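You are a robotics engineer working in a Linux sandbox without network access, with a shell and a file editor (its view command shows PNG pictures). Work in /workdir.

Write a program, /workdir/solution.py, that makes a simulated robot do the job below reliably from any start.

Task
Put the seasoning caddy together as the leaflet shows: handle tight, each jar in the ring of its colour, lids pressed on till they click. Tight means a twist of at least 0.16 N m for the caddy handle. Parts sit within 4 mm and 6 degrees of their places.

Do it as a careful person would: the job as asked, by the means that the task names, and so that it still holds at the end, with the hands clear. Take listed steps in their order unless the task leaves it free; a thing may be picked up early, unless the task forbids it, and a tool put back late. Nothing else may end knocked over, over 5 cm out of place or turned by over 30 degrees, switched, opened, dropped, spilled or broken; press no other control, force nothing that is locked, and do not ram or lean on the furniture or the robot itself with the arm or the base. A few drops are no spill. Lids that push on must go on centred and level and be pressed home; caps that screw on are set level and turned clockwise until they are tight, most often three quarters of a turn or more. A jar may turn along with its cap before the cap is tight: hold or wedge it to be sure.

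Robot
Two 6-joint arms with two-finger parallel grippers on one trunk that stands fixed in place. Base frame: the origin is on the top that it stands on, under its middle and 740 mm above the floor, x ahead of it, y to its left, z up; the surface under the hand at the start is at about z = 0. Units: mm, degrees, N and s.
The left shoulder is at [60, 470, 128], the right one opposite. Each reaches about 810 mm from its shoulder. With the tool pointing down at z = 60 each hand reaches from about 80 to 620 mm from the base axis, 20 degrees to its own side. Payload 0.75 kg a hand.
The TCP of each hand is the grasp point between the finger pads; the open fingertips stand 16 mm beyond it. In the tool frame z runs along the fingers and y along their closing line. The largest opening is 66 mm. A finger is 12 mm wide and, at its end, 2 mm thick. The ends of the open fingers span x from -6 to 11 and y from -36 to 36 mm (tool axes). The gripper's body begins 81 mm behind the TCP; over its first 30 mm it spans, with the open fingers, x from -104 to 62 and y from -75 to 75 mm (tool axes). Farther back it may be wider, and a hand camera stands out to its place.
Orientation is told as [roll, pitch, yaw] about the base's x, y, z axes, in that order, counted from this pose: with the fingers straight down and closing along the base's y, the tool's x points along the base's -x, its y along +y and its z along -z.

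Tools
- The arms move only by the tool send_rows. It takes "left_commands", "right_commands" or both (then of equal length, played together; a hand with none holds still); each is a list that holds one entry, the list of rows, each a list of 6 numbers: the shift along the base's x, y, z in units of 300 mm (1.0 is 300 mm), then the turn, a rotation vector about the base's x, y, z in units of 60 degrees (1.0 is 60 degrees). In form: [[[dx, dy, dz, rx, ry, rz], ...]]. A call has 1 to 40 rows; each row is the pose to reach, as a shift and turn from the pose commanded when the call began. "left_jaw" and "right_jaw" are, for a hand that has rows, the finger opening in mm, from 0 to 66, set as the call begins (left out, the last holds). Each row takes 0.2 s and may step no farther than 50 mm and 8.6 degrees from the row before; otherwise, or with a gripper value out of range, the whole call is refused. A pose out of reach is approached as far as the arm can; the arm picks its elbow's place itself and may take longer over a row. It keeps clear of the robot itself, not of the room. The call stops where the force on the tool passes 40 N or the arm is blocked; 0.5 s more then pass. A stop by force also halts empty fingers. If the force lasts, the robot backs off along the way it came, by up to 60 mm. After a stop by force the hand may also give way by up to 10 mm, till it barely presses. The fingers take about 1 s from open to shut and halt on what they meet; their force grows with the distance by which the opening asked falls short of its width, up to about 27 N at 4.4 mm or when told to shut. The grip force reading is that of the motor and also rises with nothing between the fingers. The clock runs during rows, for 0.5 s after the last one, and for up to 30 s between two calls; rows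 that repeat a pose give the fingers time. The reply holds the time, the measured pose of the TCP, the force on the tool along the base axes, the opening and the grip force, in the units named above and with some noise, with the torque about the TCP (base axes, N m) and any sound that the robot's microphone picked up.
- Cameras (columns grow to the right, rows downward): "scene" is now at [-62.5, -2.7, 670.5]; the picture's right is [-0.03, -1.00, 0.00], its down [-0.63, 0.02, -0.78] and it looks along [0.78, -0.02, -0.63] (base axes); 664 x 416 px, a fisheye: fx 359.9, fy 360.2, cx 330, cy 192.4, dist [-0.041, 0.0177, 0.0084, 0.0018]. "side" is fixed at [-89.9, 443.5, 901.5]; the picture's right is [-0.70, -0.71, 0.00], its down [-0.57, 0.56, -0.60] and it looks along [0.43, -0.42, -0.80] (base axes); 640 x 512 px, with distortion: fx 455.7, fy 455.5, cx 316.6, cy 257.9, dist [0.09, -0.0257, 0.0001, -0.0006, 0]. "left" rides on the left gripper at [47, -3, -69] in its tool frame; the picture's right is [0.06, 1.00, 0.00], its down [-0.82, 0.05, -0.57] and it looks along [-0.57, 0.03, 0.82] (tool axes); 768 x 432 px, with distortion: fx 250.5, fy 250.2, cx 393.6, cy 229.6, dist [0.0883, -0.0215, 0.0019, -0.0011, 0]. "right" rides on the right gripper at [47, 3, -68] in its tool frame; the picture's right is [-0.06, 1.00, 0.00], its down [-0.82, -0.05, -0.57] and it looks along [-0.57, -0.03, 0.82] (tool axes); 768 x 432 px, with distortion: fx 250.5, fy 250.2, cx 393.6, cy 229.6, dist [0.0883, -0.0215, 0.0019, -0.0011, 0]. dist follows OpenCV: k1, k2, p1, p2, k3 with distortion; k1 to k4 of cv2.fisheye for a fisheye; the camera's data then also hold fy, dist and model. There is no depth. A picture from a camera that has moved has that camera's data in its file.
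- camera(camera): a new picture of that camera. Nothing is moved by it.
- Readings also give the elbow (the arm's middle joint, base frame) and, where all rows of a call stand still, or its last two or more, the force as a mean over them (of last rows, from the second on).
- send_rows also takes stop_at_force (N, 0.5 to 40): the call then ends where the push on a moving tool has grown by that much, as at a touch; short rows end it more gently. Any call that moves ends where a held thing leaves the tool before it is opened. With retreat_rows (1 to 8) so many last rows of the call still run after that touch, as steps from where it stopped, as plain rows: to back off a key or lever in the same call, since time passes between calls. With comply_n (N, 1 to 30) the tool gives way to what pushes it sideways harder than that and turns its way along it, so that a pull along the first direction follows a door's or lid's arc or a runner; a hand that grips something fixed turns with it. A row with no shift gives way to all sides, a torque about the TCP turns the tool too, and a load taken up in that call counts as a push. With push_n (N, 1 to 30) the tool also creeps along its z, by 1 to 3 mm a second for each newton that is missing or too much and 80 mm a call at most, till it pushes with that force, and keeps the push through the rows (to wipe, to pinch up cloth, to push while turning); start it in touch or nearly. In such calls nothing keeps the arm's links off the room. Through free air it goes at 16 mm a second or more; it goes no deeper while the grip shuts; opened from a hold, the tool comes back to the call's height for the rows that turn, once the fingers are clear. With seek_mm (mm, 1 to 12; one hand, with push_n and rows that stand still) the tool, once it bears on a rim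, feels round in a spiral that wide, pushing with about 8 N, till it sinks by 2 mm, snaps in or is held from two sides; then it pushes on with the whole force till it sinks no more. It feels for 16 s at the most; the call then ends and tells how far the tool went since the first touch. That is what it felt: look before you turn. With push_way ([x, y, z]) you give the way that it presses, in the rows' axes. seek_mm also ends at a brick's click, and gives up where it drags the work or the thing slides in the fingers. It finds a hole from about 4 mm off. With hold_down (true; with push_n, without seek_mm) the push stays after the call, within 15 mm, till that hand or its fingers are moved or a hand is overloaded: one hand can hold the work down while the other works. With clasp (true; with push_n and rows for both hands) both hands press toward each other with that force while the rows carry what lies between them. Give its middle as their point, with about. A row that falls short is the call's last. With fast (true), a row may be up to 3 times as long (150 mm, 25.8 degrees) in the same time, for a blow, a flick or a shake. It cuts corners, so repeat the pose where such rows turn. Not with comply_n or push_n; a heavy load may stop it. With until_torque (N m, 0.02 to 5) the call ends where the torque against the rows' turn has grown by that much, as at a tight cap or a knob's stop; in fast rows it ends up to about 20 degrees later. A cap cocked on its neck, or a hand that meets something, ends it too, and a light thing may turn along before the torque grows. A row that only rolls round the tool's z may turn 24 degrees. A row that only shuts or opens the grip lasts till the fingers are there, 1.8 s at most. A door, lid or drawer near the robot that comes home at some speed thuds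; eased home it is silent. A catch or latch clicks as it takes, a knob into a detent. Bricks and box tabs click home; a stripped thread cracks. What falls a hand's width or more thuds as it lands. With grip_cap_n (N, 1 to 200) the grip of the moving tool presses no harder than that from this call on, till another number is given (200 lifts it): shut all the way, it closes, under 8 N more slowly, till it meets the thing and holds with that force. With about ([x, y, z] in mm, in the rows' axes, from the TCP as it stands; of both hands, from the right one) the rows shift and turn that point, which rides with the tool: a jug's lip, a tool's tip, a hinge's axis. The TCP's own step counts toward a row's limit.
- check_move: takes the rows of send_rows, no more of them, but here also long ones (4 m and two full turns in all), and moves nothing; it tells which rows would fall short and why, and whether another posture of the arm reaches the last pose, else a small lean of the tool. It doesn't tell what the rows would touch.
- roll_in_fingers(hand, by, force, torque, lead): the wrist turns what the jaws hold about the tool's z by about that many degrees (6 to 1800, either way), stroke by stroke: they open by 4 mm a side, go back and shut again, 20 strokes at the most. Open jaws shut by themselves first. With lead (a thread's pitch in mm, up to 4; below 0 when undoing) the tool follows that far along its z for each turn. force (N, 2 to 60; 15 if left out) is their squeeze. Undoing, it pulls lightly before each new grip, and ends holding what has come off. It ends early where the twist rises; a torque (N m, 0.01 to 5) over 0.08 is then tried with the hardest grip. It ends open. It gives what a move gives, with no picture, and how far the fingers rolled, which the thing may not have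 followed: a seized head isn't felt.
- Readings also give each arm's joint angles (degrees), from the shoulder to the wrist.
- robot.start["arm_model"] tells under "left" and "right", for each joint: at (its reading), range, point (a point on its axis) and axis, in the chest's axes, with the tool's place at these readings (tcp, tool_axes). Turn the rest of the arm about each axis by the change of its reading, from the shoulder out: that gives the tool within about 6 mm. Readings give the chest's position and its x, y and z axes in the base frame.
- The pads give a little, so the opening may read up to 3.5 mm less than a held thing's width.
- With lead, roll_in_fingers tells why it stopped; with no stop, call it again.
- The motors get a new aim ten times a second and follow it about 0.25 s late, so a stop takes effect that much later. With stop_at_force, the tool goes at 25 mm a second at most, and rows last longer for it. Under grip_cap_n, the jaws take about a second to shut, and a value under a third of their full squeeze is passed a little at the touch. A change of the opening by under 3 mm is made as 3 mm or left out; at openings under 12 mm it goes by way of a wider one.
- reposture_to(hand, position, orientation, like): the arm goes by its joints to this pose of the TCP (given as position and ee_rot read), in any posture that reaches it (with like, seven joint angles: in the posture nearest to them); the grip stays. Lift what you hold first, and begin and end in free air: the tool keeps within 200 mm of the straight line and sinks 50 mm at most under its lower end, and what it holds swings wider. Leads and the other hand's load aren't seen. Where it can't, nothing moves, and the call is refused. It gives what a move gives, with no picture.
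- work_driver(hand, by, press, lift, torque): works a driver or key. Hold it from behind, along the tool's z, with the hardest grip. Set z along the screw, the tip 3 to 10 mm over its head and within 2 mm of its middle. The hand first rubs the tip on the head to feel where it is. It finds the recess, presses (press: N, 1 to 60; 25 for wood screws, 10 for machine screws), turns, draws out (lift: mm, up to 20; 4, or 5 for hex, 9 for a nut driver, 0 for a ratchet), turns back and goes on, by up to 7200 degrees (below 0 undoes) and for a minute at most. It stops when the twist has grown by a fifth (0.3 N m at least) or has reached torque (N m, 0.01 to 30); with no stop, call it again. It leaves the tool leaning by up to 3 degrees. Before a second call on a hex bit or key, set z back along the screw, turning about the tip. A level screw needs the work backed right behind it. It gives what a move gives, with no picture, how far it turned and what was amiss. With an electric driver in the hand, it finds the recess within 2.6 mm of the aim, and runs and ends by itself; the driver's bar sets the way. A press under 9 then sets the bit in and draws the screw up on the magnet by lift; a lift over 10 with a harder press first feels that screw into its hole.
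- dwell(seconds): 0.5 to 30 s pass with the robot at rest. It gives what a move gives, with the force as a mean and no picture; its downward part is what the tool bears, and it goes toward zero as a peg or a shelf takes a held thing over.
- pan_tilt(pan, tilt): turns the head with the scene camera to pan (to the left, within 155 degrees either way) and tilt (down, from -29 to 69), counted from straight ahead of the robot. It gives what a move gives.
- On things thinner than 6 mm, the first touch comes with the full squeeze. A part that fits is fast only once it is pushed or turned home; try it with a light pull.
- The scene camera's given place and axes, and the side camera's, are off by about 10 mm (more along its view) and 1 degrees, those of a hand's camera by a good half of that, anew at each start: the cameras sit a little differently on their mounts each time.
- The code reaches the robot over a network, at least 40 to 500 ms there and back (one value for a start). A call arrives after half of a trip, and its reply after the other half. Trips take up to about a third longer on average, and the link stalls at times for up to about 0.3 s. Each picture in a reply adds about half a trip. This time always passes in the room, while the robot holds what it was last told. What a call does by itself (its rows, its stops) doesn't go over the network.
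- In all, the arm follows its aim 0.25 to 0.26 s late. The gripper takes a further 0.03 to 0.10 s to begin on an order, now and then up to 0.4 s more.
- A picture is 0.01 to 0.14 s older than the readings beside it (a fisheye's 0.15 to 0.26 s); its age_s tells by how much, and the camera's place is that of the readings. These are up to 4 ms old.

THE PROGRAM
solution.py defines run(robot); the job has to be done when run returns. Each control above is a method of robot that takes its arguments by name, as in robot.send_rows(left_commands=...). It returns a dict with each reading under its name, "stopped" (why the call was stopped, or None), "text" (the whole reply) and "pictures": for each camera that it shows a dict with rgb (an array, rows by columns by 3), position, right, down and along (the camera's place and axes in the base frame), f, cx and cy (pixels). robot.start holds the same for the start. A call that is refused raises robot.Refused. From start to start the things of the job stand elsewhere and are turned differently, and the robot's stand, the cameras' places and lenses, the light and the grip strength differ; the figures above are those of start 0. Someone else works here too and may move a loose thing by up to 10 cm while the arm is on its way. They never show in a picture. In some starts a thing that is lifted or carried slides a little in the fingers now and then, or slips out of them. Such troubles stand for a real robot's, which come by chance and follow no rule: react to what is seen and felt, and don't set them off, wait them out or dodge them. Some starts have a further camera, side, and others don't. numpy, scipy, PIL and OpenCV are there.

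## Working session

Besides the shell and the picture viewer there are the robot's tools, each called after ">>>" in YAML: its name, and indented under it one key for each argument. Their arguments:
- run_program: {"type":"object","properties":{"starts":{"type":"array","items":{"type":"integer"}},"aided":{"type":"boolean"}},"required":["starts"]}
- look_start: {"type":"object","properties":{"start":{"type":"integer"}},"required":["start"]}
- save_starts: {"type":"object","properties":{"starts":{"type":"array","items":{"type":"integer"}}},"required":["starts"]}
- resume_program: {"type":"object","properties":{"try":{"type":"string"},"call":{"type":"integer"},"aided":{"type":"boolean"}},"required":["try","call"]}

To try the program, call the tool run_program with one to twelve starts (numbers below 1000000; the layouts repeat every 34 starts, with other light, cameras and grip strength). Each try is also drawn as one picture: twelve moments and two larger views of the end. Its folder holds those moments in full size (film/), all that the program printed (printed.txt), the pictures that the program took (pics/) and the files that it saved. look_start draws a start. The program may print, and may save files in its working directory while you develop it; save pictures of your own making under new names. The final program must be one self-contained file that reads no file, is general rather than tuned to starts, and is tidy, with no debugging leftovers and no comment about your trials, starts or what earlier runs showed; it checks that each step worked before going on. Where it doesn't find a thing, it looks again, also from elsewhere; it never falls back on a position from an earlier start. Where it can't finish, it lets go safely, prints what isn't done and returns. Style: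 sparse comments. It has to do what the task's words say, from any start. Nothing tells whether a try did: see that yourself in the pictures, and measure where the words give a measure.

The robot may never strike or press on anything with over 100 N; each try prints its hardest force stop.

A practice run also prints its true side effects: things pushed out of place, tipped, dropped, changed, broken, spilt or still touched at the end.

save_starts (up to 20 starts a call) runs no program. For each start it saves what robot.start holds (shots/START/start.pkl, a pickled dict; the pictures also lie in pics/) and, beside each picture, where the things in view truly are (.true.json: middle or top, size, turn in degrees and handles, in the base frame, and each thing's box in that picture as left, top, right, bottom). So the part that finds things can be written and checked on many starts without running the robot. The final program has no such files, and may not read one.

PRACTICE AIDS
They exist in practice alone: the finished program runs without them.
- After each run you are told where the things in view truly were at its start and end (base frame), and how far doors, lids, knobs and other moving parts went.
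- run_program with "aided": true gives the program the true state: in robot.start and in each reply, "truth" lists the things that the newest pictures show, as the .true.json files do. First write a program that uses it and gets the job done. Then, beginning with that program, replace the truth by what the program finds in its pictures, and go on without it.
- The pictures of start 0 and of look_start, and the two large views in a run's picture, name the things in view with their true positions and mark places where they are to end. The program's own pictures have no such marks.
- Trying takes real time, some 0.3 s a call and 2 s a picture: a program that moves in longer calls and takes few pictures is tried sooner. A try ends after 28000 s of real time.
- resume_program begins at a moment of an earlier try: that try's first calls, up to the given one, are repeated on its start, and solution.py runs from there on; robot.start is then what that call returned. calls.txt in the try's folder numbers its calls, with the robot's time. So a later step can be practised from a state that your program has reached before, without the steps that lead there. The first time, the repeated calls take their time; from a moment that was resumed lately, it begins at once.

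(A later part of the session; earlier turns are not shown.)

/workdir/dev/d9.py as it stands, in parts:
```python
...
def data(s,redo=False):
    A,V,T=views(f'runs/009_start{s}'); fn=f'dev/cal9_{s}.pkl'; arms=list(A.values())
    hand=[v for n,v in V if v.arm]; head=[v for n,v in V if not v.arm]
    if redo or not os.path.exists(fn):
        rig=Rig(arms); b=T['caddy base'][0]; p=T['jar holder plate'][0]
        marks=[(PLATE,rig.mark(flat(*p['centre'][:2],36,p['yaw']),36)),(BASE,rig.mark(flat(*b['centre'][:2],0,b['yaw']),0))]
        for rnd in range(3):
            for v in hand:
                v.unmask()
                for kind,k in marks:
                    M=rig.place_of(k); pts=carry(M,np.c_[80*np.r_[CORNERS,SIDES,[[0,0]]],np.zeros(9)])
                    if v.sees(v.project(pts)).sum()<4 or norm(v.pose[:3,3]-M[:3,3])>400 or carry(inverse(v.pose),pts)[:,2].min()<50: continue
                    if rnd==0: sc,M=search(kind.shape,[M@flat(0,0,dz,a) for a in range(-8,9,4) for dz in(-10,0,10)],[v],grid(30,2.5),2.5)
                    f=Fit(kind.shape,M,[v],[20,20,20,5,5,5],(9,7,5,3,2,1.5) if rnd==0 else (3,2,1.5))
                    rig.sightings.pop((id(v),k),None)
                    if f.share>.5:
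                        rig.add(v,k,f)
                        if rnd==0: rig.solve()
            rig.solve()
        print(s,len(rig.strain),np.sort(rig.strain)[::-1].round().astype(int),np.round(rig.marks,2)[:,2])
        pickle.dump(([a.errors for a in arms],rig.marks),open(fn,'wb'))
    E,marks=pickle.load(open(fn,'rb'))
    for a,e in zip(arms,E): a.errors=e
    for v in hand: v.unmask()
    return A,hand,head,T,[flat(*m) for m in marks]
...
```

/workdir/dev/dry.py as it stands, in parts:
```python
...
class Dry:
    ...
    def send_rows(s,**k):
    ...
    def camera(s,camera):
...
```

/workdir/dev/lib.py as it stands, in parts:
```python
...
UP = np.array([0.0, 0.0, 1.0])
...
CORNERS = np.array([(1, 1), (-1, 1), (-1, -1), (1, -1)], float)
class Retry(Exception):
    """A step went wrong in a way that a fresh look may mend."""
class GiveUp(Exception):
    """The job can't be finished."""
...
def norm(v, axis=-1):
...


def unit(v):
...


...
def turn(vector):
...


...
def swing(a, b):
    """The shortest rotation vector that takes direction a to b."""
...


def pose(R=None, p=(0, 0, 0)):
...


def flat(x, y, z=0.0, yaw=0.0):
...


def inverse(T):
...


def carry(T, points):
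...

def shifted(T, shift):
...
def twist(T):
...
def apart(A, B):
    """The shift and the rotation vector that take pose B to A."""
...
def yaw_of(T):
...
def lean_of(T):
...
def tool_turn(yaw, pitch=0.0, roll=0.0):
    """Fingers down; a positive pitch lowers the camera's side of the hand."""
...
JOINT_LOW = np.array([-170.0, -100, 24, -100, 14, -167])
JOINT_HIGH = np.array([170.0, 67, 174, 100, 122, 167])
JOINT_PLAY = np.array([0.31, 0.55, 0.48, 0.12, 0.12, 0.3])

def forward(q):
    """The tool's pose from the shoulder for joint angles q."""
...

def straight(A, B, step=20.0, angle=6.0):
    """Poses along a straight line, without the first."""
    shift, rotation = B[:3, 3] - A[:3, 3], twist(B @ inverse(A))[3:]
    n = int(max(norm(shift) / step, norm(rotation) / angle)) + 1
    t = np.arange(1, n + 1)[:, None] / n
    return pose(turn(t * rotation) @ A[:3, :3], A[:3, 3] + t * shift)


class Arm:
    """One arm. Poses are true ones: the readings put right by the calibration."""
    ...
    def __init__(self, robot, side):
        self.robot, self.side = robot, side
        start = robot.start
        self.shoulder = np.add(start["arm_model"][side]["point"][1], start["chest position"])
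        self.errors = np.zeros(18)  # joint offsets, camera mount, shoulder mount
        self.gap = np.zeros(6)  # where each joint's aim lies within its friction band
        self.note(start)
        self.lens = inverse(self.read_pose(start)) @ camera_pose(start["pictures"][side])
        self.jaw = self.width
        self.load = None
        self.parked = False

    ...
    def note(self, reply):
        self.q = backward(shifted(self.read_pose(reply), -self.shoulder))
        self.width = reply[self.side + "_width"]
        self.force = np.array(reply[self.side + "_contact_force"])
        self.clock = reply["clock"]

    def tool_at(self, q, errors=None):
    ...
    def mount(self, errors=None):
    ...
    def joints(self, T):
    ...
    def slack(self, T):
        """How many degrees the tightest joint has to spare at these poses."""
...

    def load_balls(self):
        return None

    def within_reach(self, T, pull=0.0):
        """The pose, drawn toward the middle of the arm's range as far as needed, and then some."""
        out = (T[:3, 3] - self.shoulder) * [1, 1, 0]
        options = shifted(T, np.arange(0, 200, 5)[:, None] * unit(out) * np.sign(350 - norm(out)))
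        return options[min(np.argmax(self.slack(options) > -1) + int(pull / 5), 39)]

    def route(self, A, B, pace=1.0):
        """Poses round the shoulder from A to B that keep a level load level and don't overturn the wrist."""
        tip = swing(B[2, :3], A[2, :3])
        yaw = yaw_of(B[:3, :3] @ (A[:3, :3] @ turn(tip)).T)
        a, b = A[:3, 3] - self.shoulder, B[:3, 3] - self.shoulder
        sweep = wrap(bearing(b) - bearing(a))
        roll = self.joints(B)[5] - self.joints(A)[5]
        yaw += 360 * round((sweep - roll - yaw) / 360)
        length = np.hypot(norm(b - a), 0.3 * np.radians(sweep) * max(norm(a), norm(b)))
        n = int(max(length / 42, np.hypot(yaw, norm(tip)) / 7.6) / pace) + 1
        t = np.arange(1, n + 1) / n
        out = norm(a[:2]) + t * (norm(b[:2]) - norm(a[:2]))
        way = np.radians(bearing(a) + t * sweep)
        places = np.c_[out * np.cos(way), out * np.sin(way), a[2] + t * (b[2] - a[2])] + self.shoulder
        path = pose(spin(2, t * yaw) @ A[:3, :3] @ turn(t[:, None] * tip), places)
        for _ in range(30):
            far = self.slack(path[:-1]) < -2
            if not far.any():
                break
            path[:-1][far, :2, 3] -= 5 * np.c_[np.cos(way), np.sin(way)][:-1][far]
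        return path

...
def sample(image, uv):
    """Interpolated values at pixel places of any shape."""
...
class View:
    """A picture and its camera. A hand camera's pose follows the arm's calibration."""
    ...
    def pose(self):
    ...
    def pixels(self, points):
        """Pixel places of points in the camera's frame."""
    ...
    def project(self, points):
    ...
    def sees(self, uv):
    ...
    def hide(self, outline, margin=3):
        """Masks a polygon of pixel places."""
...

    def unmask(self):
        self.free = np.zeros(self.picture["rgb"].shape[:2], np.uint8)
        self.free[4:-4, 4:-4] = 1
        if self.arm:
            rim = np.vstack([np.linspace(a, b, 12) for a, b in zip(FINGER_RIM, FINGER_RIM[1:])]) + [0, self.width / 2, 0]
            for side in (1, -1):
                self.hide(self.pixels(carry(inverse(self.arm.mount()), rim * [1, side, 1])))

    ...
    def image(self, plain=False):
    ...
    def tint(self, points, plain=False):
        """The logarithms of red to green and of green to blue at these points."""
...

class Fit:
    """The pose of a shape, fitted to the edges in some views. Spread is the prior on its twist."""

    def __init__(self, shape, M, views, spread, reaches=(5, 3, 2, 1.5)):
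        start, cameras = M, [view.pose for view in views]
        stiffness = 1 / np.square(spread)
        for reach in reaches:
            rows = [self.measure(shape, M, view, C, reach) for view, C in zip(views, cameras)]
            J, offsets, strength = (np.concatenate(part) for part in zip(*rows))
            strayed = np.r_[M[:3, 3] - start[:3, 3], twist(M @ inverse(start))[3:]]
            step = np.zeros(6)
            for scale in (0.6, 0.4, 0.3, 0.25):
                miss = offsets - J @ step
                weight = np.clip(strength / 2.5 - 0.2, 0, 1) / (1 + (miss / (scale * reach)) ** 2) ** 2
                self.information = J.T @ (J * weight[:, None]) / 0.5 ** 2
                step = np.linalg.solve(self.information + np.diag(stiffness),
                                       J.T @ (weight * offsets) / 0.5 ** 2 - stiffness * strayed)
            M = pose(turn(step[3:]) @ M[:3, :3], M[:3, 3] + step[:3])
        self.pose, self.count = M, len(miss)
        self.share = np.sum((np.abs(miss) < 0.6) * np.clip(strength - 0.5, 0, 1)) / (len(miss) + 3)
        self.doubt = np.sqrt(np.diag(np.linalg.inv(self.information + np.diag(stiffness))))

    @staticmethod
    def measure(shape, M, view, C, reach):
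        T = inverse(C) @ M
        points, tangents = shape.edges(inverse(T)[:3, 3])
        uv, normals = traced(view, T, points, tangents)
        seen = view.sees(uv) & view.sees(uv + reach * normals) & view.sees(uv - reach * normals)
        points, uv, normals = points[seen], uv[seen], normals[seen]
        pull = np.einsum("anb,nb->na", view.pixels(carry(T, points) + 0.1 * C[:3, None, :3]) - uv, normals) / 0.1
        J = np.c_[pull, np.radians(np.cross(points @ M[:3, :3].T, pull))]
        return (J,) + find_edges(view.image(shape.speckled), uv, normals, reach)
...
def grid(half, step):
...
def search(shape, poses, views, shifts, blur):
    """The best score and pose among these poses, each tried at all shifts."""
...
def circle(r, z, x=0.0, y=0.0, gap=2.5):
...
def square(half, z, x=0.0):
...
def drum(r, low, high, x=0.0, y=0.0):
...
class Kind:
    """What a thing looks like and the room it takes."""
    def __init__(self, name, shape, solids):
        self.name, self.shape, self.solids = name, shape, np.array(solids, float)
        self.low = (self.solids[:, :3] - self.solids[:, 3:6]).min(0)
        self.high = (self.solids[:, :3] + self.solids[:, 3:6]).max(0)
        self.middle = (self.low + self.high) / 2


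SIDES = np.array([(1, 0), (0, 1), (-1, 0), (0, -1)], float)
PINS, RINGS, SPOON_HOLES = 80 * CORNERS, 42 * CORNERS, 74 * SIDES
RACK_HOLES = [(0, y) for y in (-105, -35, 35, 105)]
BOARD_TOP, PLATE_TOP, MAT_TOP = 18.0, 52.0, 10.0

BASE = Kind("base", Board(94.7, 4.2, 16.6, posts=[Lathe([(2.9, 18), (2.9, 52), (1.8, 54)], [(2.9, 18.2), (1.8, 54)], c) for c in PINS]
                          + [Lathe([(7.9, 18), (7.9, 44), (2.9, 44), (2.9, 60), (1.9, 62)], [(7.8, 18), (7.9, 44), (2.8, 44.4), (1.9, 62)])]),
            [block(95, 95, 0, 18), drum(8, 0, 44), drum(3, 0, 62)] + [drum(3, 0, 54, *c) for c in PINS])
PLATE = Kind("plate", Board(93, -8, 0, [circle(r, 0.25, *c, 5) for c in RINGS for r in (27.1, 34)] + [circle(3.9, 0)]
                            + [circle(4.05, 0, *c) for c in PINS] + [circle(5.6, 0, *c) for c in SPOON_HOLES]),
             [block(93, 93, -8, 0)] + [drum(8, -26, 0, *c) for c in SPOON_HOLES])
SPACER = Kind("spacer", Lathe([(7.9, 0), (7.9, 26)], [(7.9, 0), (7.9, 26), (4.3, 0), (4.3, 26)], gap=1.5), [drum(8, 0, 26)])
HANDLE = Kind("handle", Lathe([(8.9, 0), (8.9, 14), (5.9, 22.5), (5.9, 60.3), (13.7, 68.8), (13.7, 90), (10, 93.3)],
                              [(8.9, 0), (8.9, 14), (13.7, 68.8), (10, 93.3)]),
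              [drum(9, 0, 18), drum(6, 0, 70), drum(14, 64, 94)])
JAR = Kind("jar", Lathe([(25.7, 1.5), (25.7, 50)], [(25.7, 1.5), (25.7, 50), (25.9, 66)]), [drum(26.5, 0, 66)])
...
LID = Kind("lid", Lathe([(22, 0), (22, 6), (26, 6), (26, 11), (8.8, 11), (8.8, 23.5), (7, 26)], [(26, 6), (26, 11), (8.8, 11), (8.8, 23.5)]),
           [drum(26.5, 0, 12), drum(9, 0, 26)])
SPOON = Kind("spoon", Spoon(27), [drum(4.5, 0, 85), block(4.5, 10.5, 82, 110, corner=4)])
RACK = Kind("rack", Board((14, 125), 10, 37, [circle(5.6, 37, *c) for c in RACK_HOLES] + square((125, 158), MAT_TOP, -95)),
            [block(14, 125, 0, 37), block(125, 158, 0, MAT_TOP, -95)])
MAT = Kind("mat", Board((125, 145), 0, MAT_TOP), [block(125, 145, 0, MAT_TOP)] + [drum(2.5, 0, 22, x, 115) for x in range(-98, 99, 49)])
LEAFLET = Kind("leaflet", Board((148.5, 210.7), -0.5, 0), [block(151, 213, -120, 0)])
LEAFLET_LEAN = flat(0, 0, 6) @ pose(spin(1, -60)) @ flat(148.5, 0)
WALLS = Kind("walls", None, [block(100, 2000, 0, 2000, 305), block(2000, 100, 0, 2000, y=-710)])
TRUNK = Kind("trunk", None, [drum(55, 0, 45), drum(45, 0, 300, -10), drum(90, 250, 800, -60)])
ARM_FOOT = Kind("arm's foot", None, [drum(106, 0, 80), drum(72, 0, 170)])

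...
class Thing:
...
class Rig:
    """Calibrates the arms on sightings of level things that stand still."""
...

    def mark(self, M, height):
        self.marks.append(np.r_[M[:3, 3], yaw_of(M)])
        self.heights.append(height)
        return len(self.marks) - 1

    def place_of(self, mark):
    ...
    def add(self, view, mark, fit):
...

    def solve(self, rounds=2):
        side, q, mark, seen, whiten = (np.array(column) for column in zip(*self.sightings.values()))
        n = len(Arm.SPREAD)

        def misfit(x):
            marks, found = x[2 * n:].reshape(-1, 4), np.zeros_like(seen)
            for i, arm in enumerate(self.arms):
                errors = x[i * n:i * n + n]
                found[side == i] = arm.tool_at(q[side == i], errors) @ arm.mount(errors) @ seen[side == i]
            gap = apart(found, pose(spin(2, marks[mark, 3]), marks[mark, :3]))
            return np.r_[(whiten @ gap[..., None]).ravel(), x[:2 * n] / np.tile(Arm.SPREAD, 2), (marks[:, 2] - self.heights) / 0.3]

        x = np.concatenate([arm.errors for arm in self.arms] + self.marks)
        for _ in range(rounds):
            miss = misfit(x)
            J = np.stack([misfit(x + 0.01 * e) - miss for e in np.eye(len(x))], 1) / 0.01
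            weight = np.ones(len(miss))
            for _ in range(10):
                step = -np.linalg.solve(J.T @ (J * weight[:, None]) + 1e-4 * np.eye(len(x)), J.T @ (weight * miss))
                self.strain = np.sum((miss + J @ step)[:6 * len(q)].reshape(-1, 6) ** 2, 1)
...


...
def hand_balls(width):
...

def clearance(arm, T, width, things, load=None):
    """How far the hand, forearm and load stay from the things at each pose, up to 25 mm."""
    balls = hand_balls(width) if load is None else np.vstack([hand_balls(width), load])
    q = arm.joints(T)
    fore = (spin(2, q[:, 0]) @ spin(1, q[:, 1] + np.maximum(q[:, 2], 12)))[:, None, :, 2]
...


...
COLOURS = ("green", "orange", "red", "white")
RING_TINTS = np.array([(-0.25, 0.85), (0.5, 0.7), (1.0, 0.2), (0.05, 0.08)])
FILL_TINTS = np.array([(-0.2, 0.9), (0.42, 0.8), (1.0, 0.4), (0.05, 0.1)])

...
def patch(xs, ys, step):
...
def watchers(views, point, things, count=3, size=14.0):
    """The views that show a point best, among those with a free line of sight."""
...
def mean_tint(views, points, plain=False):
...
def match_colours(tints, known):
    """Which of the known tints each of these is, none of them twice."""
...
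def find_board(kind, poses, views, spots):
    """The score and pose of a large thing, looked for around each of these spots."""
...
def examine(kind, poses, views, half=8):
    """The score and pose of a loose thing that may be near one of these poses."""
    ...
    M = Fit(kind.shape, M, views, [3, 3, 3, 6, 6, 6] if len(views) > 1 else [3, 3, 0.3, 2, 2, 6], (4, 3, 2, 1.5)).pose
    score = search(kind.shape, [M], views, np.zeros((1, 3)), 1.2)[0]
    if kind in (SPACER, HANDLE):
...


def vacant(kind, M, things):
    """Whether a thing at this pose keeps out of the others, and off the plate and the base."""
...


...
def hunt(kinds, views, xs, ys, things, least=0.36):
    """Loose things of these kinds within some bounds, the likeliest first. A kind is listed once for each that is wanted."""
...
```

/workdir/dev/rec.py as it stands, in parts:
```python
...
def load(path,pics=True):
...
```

```bash
cd /workdir && python3 - <<'E'
p='src/b_arm.py'; s=open(p).read()
s=s.replace("JOINT_PLAY = np.array([0.31, 0.55, 0.48, 0.12, 0.12, 0.3])","JOINT_PLAY = np.array([0.25, 0.54, 0.47, 0.12, 0.13, 0.29])")
s=s.replace('''def straight(A, B''','''def sag(q):
    """By how much the joints' aims must differ from q to bear the arm's weight."""
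    upper, fore = np.sin(np.radians([q[..., 1] + 11.2, q[..., 1] + q[..., 2]]))
    tool = forward(q * [0, 1, 1, 1, 1, 1])[..., 0, 2]
    elbow = 0.55 * fore + 0.2 * tool
    return -np.stack([0 * tool, 0.85 * upper + elbow, elbow, 0 * tool, 0.3 * tool, 0 * tool], -1)


def straight(A, B''')
s=s.replace('''        self.gap = np.zeros(6)  # where each joint's aim lies within its friction band
        self.note(start)
''','''        self.note(start)
        self.aim, self.bias = self.q + sag(self.q), np.zeros(6)
''')
s=s.replace('''        self.jaw = self.width
        self.load = None
''','''        self.load, self.grip = None, None  # the thing held, and its pose in the tool's frame
''')
s=s.replace('''        self.force = np.array(reply[self.side + "_contact_force"])
        self.clock = reply["clock"]
''','''        self.force, self.clock = np.array(reply[self.side + "_contact_force"]), reply["clock"]  #DBG
''')
a=s.index("    def load_balls"); b=s.index("    def within_reach")
s=s[:a]+s[b:]
a=s.index("    def route(")
s=s[:a]+'''    def route(self, A, B):
        """Poses from A to B by the joints, with a load kept as level as the arm allows."""
        ends = self.joints(np.array([A, B]))
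        steps = np.abs(apart(*(self.tool_at(np.linspace(*ends, 13)[part]) for part in (slice(1, 13), slice(12)))))
        t = np.linspace(0, 1, int(12 * max(norm(steps[:, :3]).max() / 44, norm(steps[:, 3:]).max() / 7.6)) + 2)[1:, None]
        path = self.tool_at(ends[0] + t * (ends[1] - ends[0]))
        if self.load:
            axes = path[:, :3, :3] @ self.grip[:3, 2]
            wanted = unit((1 - t) * (A[:3, :3] @ self.grip[:3, 2]) + t * axes[-1])
            righting = np.array([swing(a, b) for a, b in zip(axes, wanted)])
            for share in (1, 0.6, 0.3):
                level = pose(turn(share * righting) @ path[:, :3, :3], path[:, :3, 3])
                if self.slack(level).min() > -1.5:
                    return level
        return path

    def aims_for(self, joints):
        """The aims that lead through these joint angles, each joint aimed ahead by its friction band."""
        last, aims = self.q, [self.aim]
        lead = self.aim - last - sag(last)
        for q in joints:
            moves = np.abs(q - last) > 0.04
            lead = np.where(moves, np.sign(q - last) * JOINT_PLAY + self.bias, lead)
            last = np.where(moves, q, last)
            aim = last + sag(last) + lead
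            step = apart(forward(aim), forward(aims[-1]))
            aims += list(np.linspace(aims[-1], aim, int(max(norm(step[:3]) / 47, norm(step[3:]) / 8.2)) + 2)[1:])
        return np.array(aims[1:])

    def send(self, aims, jaw=None, learn=0.0, **options):
        """Plays the aims as rows. A share of the miss, in free air, goes into the bias of later aims."""
        T, origin = forward(aims), forward(self.aim)
        rows = np.c_[(T[:, :3, 3] - origin[:3, 3]) / 300, twist(T @ inverse(origin))[:, 3:] / 60]
        options[self.side + "_commands"] = [rows.round(6).tolist()]
        if jaw is not None:
            options[self.side + "_jaw"] = float(np.clip(jaw, 0, 66))
        expected = self.q
        for middle in aims - sag(aims) - self.bias:
            expected = np.clip(expected, middle - JOINT_PLAY, middle + JOINT_PLAY)
        reply = self.robot.send_rows(**options)
        self.note(reply)
        self.aim = aims[-1]
        if reply["stopped"] or "out of reach" in reply["text"] or "push_n" in options:
            self.anchor()
        else:
            self.bias = np.clip(self.bias + learn * (expected - self.q), -2.5, 2.5)
        return reply

    def anchor(self):
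        """Takes up the aim anew after the robot has set it by itself."""
        self.aim, self.bias = self.q + sag(self.q), np.zeros(6)

    def run(self, joints, jaw=None, learn=1.0, **options):
        if np.minimum(joints - JOINT_LOW, JOINT_HIGH - joints).min() < -6:
            raise Retry("a pose is out of reach")
        aims = self.aims_for(joints)
        for part in np.array_split(aims, (len(aims) + 39) // 40):
            reply = self.send(part, jaw, learn, **options)
            if reply["stopped"] and "stop_at_force" not in options:
                raise Retry("the hand was stopped: " + reply["stopped"])
            if reply["stopped"]:
                break
        return reply

    def follow(self, path, **options):
        return self.run(self.joints(path), **options)

    def rise(self, height, step=15.0, **options):
        goal = self.within_reach(shifted(self.tool, height * UP))
        return self.follow(np.concatenate([straight(self.tool, goal, step), [goal]]), **options)

    def sink(self, depth, step=4.0, **options):
        goal = shifted(self.tool, -depth * UP)
        return self.follow(np.concatenate([straight(self.tool, goal, step), [goal]]), learn=0.0, **options)

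    def set_jaw(self, width):
        return self.send(self.aim[None], width)

    def arrive(self, T, points, within, tries=4):
        """Comes down on a pose, always from the same side, till these points of the tool are true to it."""
        q = self.joints(T)
        back = self.joints(shifted(T, 6 * UP)) - q
        back = np.where(back < 0, -1, 1) * np.maximum(np.abs(back), 0.15)
        for attempt in range(tries):
            self.run(q + back * np.array([1, 1, 0.5, 0, 0])[:, None], learn=0.6 if attempt else 1.0)
            miss = carry(self.tool, points) - carry(T, points)
            dbg('    arrive', miss.mean(0), norm(miss[:, :2]).max())  #DBG
            if norm(miss[:, :2]).max() < within * (1 + 0.15 * attempt) and np.abs(miss[:, 2]).max() < 3:
                break
        return miss.mean(0)


'''
open(p,'w').write(s)

p='src/c_view.py'; s=open(p).read()
a=s.index("class Fit:"); b=s.index("    @staticmethod")
s=s[:a]+'''class Fit:
    """The pose of a shape, fitted to the edges in some views. Spread is the prior on its twist in a frame."""

    def __init__(self, shape, M, views, spread, reaches=(5, 3, 2, 1.5), frame=None, prior=None):
        prior, cameras = M if prior is None else prior, [view.pose for view in views]
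        A = np.eye(6)
        if frame is not None:
            A[:3, 3:] = np.radians(np.cross(np.eye(3), frame[:3, 3] - M[:3, 3]).T)
            A = np.kron(np.eye(2), frame[:3, :3].T) @ A
        stiffness = A.T @ (A / np.square(spread)[:, None])
        for reach in reaches:
            rows = [self.measure(shape, M, view, C, reach) for view, C in zip(views, cameras)]
            J, offsets, strength = (np.concatenate(part) for part in zip(*rows))
            step = np.zeros(6)
            for scale in (0.6, 0.4, 0.3, 0.25):
                miss = offsets - J @ step
                weight = np.clip(strength / 2.5 - 0.2, 0, 1) / (1 + (miss / (scale * reach)) ** 2) ** 2 / 0.5 ** 2
                self.information = J.T @ (J * weight[:, None])
                step = np.linalg.solve(self.information + stiffness, J.T @ (weight * offsets) - stiffness @ apart(M, prior))
            M = pose(turn(step[3:]) @ M[:3, :3], M[:3, 3] + step[:3])
        self.pose, self.count = M, len(miss)
        self.share = np.sum((np.abs(miss) < 0.6) * np.clip(strength - 0.5, 0, 1)) / (len(miss) + 3)

'''+s[b:]
s=s.replace('''    def unmask(self):''','''    def hide_thing(self, kind, M):
        local = carry(inverse(self.pose) @ M, kind.skin)
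        if (local[:, 2] > 10).any():
            self.hide(cv2.convexHull(self.pixels(local[local[:, 2] > 10]).astype(np.float32))[:, 0])

    def unmask(self):''')
open(p,'w').write(s)

p='src/d_shapes.py'; s=open(p).read()
s=s.replace('''        self.middle = (self.low + self.high) / 2
''','''        self.middle = (self.low + self.high) / 2

    @functools.cached_property
    def skin(self):
        """Points over its surface."""
        points = []
        for x, y, z, half_x, half_y, half_z, corner in self.solids:
            rim = circle(half_x, 0, gap=10)[:, :3] if corner == half_x else np.vstack(square((half_x, half_y), 0))[::2, :3]
            points += [rim + [x, y, height] for height in np.linspace(z - half_z, z + half_z, int(half_z / 10) + 2)]
            if half_x > 50:
                points.append(grid(half_x, 18) + [x, y, z - half_z])
        return np.vstack(points)
''')
s=s.replace('''ARM_FOOT = Kind''','''IDLE_HAND = Kind("idle hand", None, [drum(45, -20, 400), drum(115, 65, 400)])
ARM_FOOT = Kind''')
open(p,'w').write(s)

p='src/h_find.py'; s=open(p).read()
s=s.replace("RING_TINTS = np.array([(-0.25, 0.85), (0.5, 0.7), (1.0, 0.2), (0.05, 0.08)])","RING_TINTS = np.array([(-0.32, 0.88), (0.34, 0.55), (0.8, 0.2), (0.02, 0.04)])")
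s=s.replace("FILL_TINTS = np.array([(-0.2, 0.9), (0.42, 0.8), (1.0, 0.4), (0.05, 0.1)])","FILL_TINTS = np.array([(-0.13, 0.55), (0.3, 0.43), (0.63, 0.34), (0.02, 0.1)])")
a=s.index("    score = search(kind.shape, [M], views, np.zeros"); b=s.index("def vacant")
s=s[:a]+'''    return likeness(kind, M, views), M


def likeness(kind, M, views):
    """How much the views look like this thing at this pose, by its outline and its colour."""
    score = search(kind.shape, [M], views, np.zeros((1, 3)), 1.2)[0]
    if kind in (SPACER, HANDLE):
        tints = np.concatenate([view.tint(carry(M, circle(4, 10)[:, :3])) for view in views])
        score += 0.3 * np.mean(tints[:, 1] > 0.75) - 0.1
    if kind is JAR:
        inside, around = ([np.log(sample(view.image(), view.project(carry(M, np.vstack(rings)[:, :3]))) + 8) for view in views]
                          for rings in ([circle(14, 45), circle(14, 20)], [circle(60, 25, gap=5)]))
        strangeness = np.mean([np.median(norm(a[:, None] - b).min(1)) for a, b in zip(inside, around)])
        score += 2 * min(strangeness, 0.12) - 0.1
    return score


'''+s[b:]
open(p,'w').write(s)

s=open('build.py').read()
open('build.py','w').write('''import glob,sys,re
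src=''.join(open(f).read() for f in sorted(glob.glob('/workdir/src/[a-z]_*.py')))
dbg=open('/workdir/dev/dbg.py').read()
open('/workdir/dev/lib.py','w').write(src+'\\n'+dbg)
if len(sys.argv)>1:
    if sys.argv[1]=='final': src=''.join(l for l in src.splitlines(True) if not l.rstrip().endswith('#DBG'))
    else: src+='\\n'+dbg+'\\nimport sys; sys.path.insert(0,"/workdir/dev")\\nfrom rec import Rec\\n'+open(sys.argv[1]).read()
    open('/workdir/solution.py','w').write(src.rstrip()+'\\n')
''')
open('dev/dbg.py','w').write('''DBG={'out':None,'robot':None}
def dbg(*a):
    def f(x):
        if isinstance(x,(np.ndarray,)): return '['+' '.join(f'{v:.2f}'.rstrip('0').rstrip('.') if abs(v)<2 else f'{v:.1f}' for v in x.ravel().astype(float))+']'
        if isinstance(x,(float,np.floating)): return f'{x:.2f}'
        return str(x)
    if DBG['out']: print(getattr(DBG['robot'],'n',''),*map(f,a),file=DBG['out'],flush=True)
''')
E
cat > src/g_cell.py <<'E'
# ---------------------------------------------------------------- moving about

class Cell:
    """The arms and the things around them."""

    def __init__(self, robot):
        self.robot = robot
        self.arms = [Arm(robot, "left"), Arm(robot, "right")]
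        self.things = [Thing(TRUNK, np.eye(4))] + [Thing(ARM_FOOT, flat(*arm.shoulder[:2])) for arm in self.arms]
        self.floor = 150.0  # hands and loads cross the table above this

    def all_of(self, *kinds):
        return [thing for thing in self.things if thing.kind in kinds]

    def other(self, arm):
        return self.arms[arm is self.arms[0]]

    @staticmethod
    def rest_of(arm):
        return arm.shoulder * [0, 0.87, 0] + [290, 0, 250]

    @staticmethod
    def balls(arm, width):
        if not arm.load:
            return hand_balls(width)
        return np.vstack([hand_balls(width), np.pad(carry(arm.grip, arm.load.kind.skin), ((0, 0), (0, 1)))])

    def room(self, arm, T, balls, without=()):
        things = [thing for thing in self.things if thing not in without and thing is not arm.load]
        return clearance(arm, T, balls, things + [Thing(IDLE_HAND, flat(*self.rest_of(self.other(arm))))])

    def ways(self, arm, here, goal, balls):
        """Ways from one pose to another, the lowest first, each as a list of legs."""
        hang = max(T[2, 3] - np.min(carry(T, balls[:, :3])[:, 2] - balls[:, 3]) for T in (here, goal))
        step = apart(goal, here)
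        if norm(step[:2]) < 30 and norm(step[3:]) < 20:
            yield [straight(here, goal, 20)]
        for rise in (0, 25, 50, 80, 120, 160):
            height = max(here[2, 3], goal[2, 3], self.floor + hang) + rise
            for pull in (0, 70, 140):
                up, over = (arm.within_reach(shifted(T, (height - T[2, 3]) * UP), pull) for T in (here, goal))
                yield [straight(here, up, 28), arm.route(up, over), straight(over, goal, 28)]

    def travel(self, arm, goal, jaw=None):
        """Takes the hand over whatever is in the way to a pose."""
        if not self.other(arm).parked:
            self.park(self.other(arm))
        arm.parked = False
        here, balls = arm.tool, self.balls(arm, max(arm.width, jaw or 0))
        ends, best = self.room(arm, np.array([here, goal]), balls), (-np.inf, None)
        for legs in self.ways(arm, here, goal, balls):
            path = np.concatenate([[here]] + legs)
            if arm.slack(path[1:]).min() < min(arm.slack(here), 0) - 2:
                continue
            path = np.concatenate([straight(A, B, 12) for A, B in zip(path, path[1:])])
            wanted = [min(end, 10) - 2.5 + 0.2 * (norm(path[:, :2, 3] - T[:2, 3]) + norm(apart(path, T)[:, 3:]))
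                      for end, T in zip(ends, (here, goal))]
            margin = np.min(self.room(arm, path, balls) - np.minimum(np.minimum(*wanted), 18))
            if arm.load and arm.load.kind is JAR:
                margin = min(margin, max(lean_of(here @ arm.grip), 10) + 3 - lean_of(path @ arm.grip).max())
            if margin > best[0]:
                best = (margin, legs)
            if margin >= 0:
                break
        dbg('  travel', arm.side, goal[:3, 3], 'margin', best[0])  #DBG
        if best[0] < -10:
            raise Retry("no free way for the hand")
        arm.follow(np.concatenate([np.concatenate([leg, leg[-1:][:len(leg) > 1]]) for leg in best[1]]), jaw=jaw)

    def park(self, arm):
        other = self.other(arm)
        other.parked, was = True, other.parked
        options = pose(tool_turn(np.arange(-180, 180, 20)), self.rest_of(arm))
        fit = (arm.slack(options) > 0) & (self.room(arm, options, hand_balls(66)) > 20)
        try:
            self.travel(arm, options[np.argmin(np.abs(arm.joints(options)[:, 5] - np.clip(arm.q[5], -60, 60)) + 1000 * ~fit)])
            arm.parked = True
        finally:
            other.parked = was

    def shoot(self, arm):
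        return View(self.robot.camera(camera=arm.side)["pictures"][arm.side], arm)

    def vantages(self, arm, target, distance, pitches=(-40, -25, -10, 5, 20, 35), rolls=(-20, 0, 20)):
        """Free poses from which the camera has the target above the fingers."""
        R = tool_turn(*np.array(list(itertools.product(range(-180, 180, 15), pitches, rolls)), float).T)
        T = pose(R, target - R @ carry(arm.mount(), distance * unit([0, -0.5, 1])))
        T = T[(arm.slack(T) > 4) & (T[:, 2, 3] > self.floor + 15)]
        return T[self.room(arm, T, hand_balls(66)) > 20] if len(T) else T

    def look(self, target, distance=260.0, aside=(0, 0), arms=None):
        """A picture of a place, from above it or from some way aside, by the hand that is better placed."""
        best = (np.inf, None, None)
        for arm in arms or self.arms:
            T = self.vantages(arm, target, distance)
            if len(T):
                q = arm.joints(T)
                cost = norm((T @ arm.mount())[:, :2, 3] - target[:2] - aside) / 3 + 0.15 * np.abs(q[:, 5] - arm.q[5]) + 15 * arm.parked
                if cost.min() < best[0]:
                    best = (cost.min(), arm, T[cost.argmin()])
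        _, arm, T = best
        if not arm:
            return []
        try:
            self.travel(arm, T, None if arm.load else 66)
        except Retry:
            return []
        return [self.shoot(arm)]


E
python3 - <<'E'
p='/workdir/src/f_room.py'; s=open(p).read()
a=s.index("def clearance"); b=s.index("    q = arm.joints(T)")
s=s[:a]+'''def clearance(arm, T, balls, things):
    """How far the forearm and these balls of the tool's frame stay from the things at each pose, up to 25 mm."""
'''+s[b:]
open(p,'w').write(s)
E
cat > src/i_scout.py <<'E'
class Scout(Cell):
    """Calibrates the arms, finds the things and keeps track of them."""

    LOOSE = [JAR] * 4 + [LID] * 4 + [SPACER] * 4 + [HANDLE]

    def glance(self, pan, tilt):
        """Rough places of the plate, the base and the leaflet, from the head."""
        self.robot.pan_tilt(pan=pan, tilt=tilt)
        self.robot.dwell(seconds=0.5)
        head = View(self.robot.camera(camera="scene")["pictures"]["scene"])
        yaws = range(-45, 45, 6)
        score, plate = find_board(PLATE, [flat(0, 0, z, a) for a in yaws for z in (26, 46)], [head], patch((160, 480), (-480, 480), 80))
        spots = patch((160, 480), (-480, 480), 10)
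        spots = spots[norm(spots[:, :2] - plate[:2, 3]) > 170]
        red = np.nan_to_num(head.tint(spots[:, None] + grid(80, 20) + BOARD_TOP * UP)[..., 0])
        spot = spots[np.minimum(red, np.percentile(red, 95)).mean(1).argmax()]
        base = find_board(BASE, [flat(0, 0, plate[2, 3] - 36, a) for a in yaws], [head], [spot])[1]
        leaflet = find_board(LEAFLET, [flat(0, 0, 0, a) @ LEAFLET_LEAN for a in (-4, 0, 4)], [head], patch((460, 540), (-320, 320), 80))[1]
        dbg('glance', score, plate[:3, 3], base[:3, 3], (leaflet @ inverse(LEAFLET_LEAN))[:3, 3])  #DBG
        if score < 0.35:
            raise Retry("the plate is not to be seen")
        self.plate = Thing(PLATE, flat(*plate[:2, 3], MAT_TOP + 26, yaw_of(plate)))
        self.base = Thing(BASE, flat(*base[:2, 3], 0, yaw_of(base)))
        self.things = self.all_of(TRUNK, ARM_FOOT) + [self.plate, self.base]
        self.set_leaflet(shifted(leaflet, [-20, 0, 0]))

    def set_leaflet(self, M):
        self.things = [thing for thing in self.things if thing.kind not in (LEAFLET, WALLS)]
        self.things += [Thing(LEAFLET, M), Thing(WALLS, flat(*(M @ inverse(LEAFLET_LEAN))[:2, 3]))]

    def sight(self, view, thing, wide=False):
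        """Enters a view of the plate or the base into the calibration."""
        M = self.rig.place_of(thing.mark)
        points = carry(M, 80 * np.c_[np.r_[CORNERS, SIDES], np.zeros(8)])
        view.unmask()
        self.rig.forget(view, thing.mark)
        local = carry(inverse(view.pose), points)
        if view.sees(view.pixels(local)).sum() < 3 or local[:, 2].min() < 50 or norm(local).mean() > 420:
            return False
        if wide:
            turns = [M @ flat(0, 0, z, a) for a in range(-12, 13, 4) for z in (-12, 0, 12)]
            M = search(thing.kind.shape, turns, [view], grid(66, 3), 2.5)[1]
        fit = Fit(thing.kind.shape, M, [view], [20, 20, 20, 5, 5, 5], (9, 7, 5, 3, 2, 1.5) if wide else (4, 3, 2, 1.5))
        if wide: dbg('sight', view.arm.side, thing.name, fit.share, fit.count)  #DBG
        if fit.share > (0.65 if thing is self.plate else 0.5):
            self.rig.add(view, thing.mark, fit)
            return True
        return False

    def refit(self, views):
        for _ in range(2):
            for view, thing in itertools.product(views, (self.plate, self.base)):
                self.sight(view, thing)
            self.rig.solve()
        for thing in (self.plate, self.base):
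            thing.pose = self.rig.place_of(thing.mark)
        dbg('refit', np.sort(self.rig.strain)[::-1].round(), self.arms[0].errors, self.arms[1].errors)  #DBG

    def calibrate(self):
        """Each hand looks at the plate and at the base with its wrist turned in many ways."""
        self.rig, views = Rig(self.arms), []
        for thing in (self.plate, self.base):
            thing.mark = self.rig.mark(thing.pose)
        for arm in sorted(self.arms, key=lambda arm: norm(arm.shoulder - self.plate.pose[:3, 3])):
            good = 0
            for thing, count in zip(sorted((self.plate, self.base), key=lambda thing: norm(arm.shoulder - thing.pose[:3, 3])), (5, 2)):
                middle = self.rig.place_of(thing.mark)[:3, 3]
                T = np.concatenate([self.vantages(arm, middle, distance, (-30, -10, 10, 28)) for distance in (250, 300)])
                for goal in spread_out(arm, T, count):
                    self.travel(arm, goal, 66)
                    views.append(self.shoot(arm))
                    if self.sight(views[-1], thing, wide=True):
                        self.rig.solve()
                        good += 1
            if good < 3:
                raise Retry("too few good views to calibrate the " + arm.side + " hand")
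        self.refit(views)
        if np.median(self.rig.strain) > 30:
            raise Retry("the views of the plate and the base don't agree")
        return views

    def survey(self, nudge=0.0):
        """Pictures of the whole table."""
        views = []
        for arm in sorted(self.arms, key=lambda arm: arm.parked):
            for row, out in enumerate((40, 250, 460)):
                for x in (170, 330, 490)[::(-1) ** row]:
                    target = np.array([x, self.base.pose[1, 3] + np.sign(arm.shoulder[1]) * (out + nudge), 0])
                    views += self.look(target, 270, (nudge, nudge), [arm])
        return views

    def take_stock(self):
        """Finds everything that the job needs."""
        for arm in self.arms[::-1]:
            self.park(arm)
        for pan, tilt in ((0, 58), (12, 50), (-12, 50)):
            try:
                self.glance(pan, tilt)
                views = self.calibrate()
                break
            except Retry as why:
                dbg('RETRY', why)  #DBG
                for arm in self.arms:
                    arm.errors = np.zeros(18)
                    self.park(arm)
        else:
            raise GiveUp("the plate and the base were not found")
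        self.floor = 135.0
        views += self.survey()
        self.refit(views)
        self.find_fixtures(views)
        self.read_plate(views)
        self.floor = 85.0
        self.find_missing(views)

    def find_fixtures(self, views):
        turns = [flat(0, 0, 0, a) for a in range(-12, 13, 4)]
        mat = find_board(MAT, turns, views, grid(80, 80) + self.plate.pose[:3, 3] * [1, 1, 0])[1]
        spots = [spot for spot in patch((360, 520), (-560, 480), 80) if norm(spot - mat[:3, 3]) > 280]
        score, rack = find_board(RACK, turns, views, spots)
        if score < 0.3:
            raise GiveUp("the spoons' rack was not found")
        leaflet = self.all_of(LEAFLET)[0].pose
        self.set_leaflet(find_board(LEAFLET, [leaflet], views, [np.array([20, 0, 0])])[1])
        self.things += [Thing(MAT, mat), Thing(RACK, rack)]
        for hole in RACK_HOLES:
            turns = [rack @ flat(*hole, MAT_TOP, a) for a in range(0, 360, 20)]
            best = watchers(views, carry(turns[0], [0, 0, 96]), self.things, 5)
            if best:
                score, M = examine(SPOON, np.array(turns), best, 6)
                dbg('spoon', score, M[:3, 3], yaw_of(M), lean_of(M))  #DBG
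                self.things += [Thing(SPOON, M)] * int(score > 0.2)

    def read_plate(self, views):
        """Turns the plate's frame so that the orange ring has its place in the leaflet, and notes the rings' colours."""
        best = watchers(views, self.plate.pose[:3, 3], [], 6)
        tints = [mean_tint(best, carry(self.plate.pose, circle(30.5, 0, *ring)[:, :3])) for ring in RINGS]
        colours = [COLOURS[i] for i in match_colours(np.array(tints), RING_TINTS)]
        quarters = colours.index("orange") - 1
        self.plate.pose = self.plate.pose @ flat(0, 0, 0, 90 * quarters)
        self.rings = dict(zip(np.roll(colours, -quarters), RINGS))
        self.base.pose = self.base.pose @ flat(0, 0, 0, -90 * round((yaw_of(self.base.pose) + 90) / 90))
        dbg('plate', yaw_of(self.plate.pose), 'base', yaw_of(self.base.pose), list(map(str, self.rings)))  #DBG

    def missing(self):
        kinds = list(self.LOOSE)
        for thing in self.all_of(*kinds):
            kinds.remove(thing.kind)
        return kinds

    def find_missing(self, views, xs=(90, 620), ys=(-760, 760)):
        """Enters the loose things that these views show and that aren't known yet."""
        found = hunt(self.missing(), views, xs, ys, self.things)
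        jars = [thing for thing in found if thing.kind is JAR]
        free = [i for i, colour in enumerate(COLOURS) if colour not in [jar.colour for jar in self.all_of(JAR)]]
        for jar, i in zip(jars, match_colours(np.array([jar.tint for jar in jars]).reshape(-1, 2), FILL_TINTS[free])):
            jar.colour = COLOURS[free[i]]
        for thing in found: dbg('found', thing.name, getattr(thing, 'colour', ''), thing.score, thing.middle, lean_of(thing.pose))  #DBG
        self.things += found

    def look_about(self, middle):
        return [view for aside in ((-90, 0), (50, 90), (50, -90)) for view in self.look(middle * [1, 1, 0], 280, aside)]

    def find_again(self, thing):
        """Looks for a thing that isn't where it was thought to be, first near that place."""
        x, y, _ = middle = thing.middle
        self.things.remove(thing)
        self.find_missing(self.look_about(middle), (x - 150, x + 150), (y - 150, y + 150))

    def find_all(self, kind):
        for nudge in (50, -50):
            if kind in self.missing():
                self.find_missing(self.survey(nudge))

    def move_caddy(self, M):
        """Notes a new pose of the base; what is built on it goes along."""
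        change = M @ inverse(self.base.pose)
        for thing in self.things:
            if thing.done or thing is self.base:
                thing.pose = change @ thing.pose

    def find_large(self, thing):
        """Looks anew for the plate or the base. On the base, the plate stands for both."""
        shown = self.plate if self.plate.done else thing
        views = self.look_about(shown.pose[:3, 3])
        turns = [shown.pose @ flat(0, 0, 0, a) for a in range(-42, 45, 6)]
        score, M = find_board(shown.kind, turns, views, grid(80, 80))
        dbg('find_large', shown.name, score, apart(M, shown.pose))  #DBG
        if score < 0.3:
            raise Retry("the " + shown.name + " is not to be seen")
        if shown is self.base or shown.done:
            self.move_caddy(M @ inverse(shown.pose) @ self.base.pose)
        else:
            shown.pose = M


def spread_out(arm, T, count):
    """Some of these poses that differ most at the wrist, in the order of its roll."""
    if not len(T):
        return T
    q = arm.joints(T)[:, 3:] * [1, 1, 0.25]
    picks = [np.argmax(norm(q - q.mean(0)))]
    while len(picks) < min(count, len(T)):
        picks.append(np.argmax(norm(q[:, None] - q[picks]).min(1)))
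    return T[sorted(picks, key=lambda i: -q[i, 2] * np.sign(arm.q[5]))]


E
python3 - <<'E'
p='/workdir/src/e_rig.py'; s=open(p).read()
s=s.replace('''    def mark(self, M, height):
        self.marks.append(np.r_[M[:3, 3], yaw_of(M)])
        self.heights.append(height)''','''    def mark(self, M):
        self.marks.append(np.r_[M[:3, 3], yaw_of(M)])
        self.heights.append(M[2, 3])''')
s=s.replace('''    def solve(self''','''    def forget(self, view, mark):
        self.sightings.pop((id(view), mark), None)

    def solve(self''')
open(p,'w').write(s)
E
sed -i "s/,36,p\['yaw'\]),36))/,36,p['yaw'])))/; s/,0,b\['yaw'\]),0))/,0,b['yaw'])))/" dev/d9.py; python3 build.py; python3 dev/t28.py 24 31 | grep -A1 '==\|^jar' | grep jar
```

```text
jar 0.73(1,1)[0.59 0.29] 0.71(2,1)[0.   0.09] 0.66(2,1)[0.3  0.44] 0.52(7,16)[-0.14  0.53] 0.31[430,-348,3][0.16 0.29]
jar 0.75(7,1)[0.02 0.05] 0.71(7,0)[0.29 0.36] 0.61(7,1)[-0.17  0.52] 0.49(8,1)[0.57 0.31] 0.28[221,-652,2][-0.03 -0.03]
```

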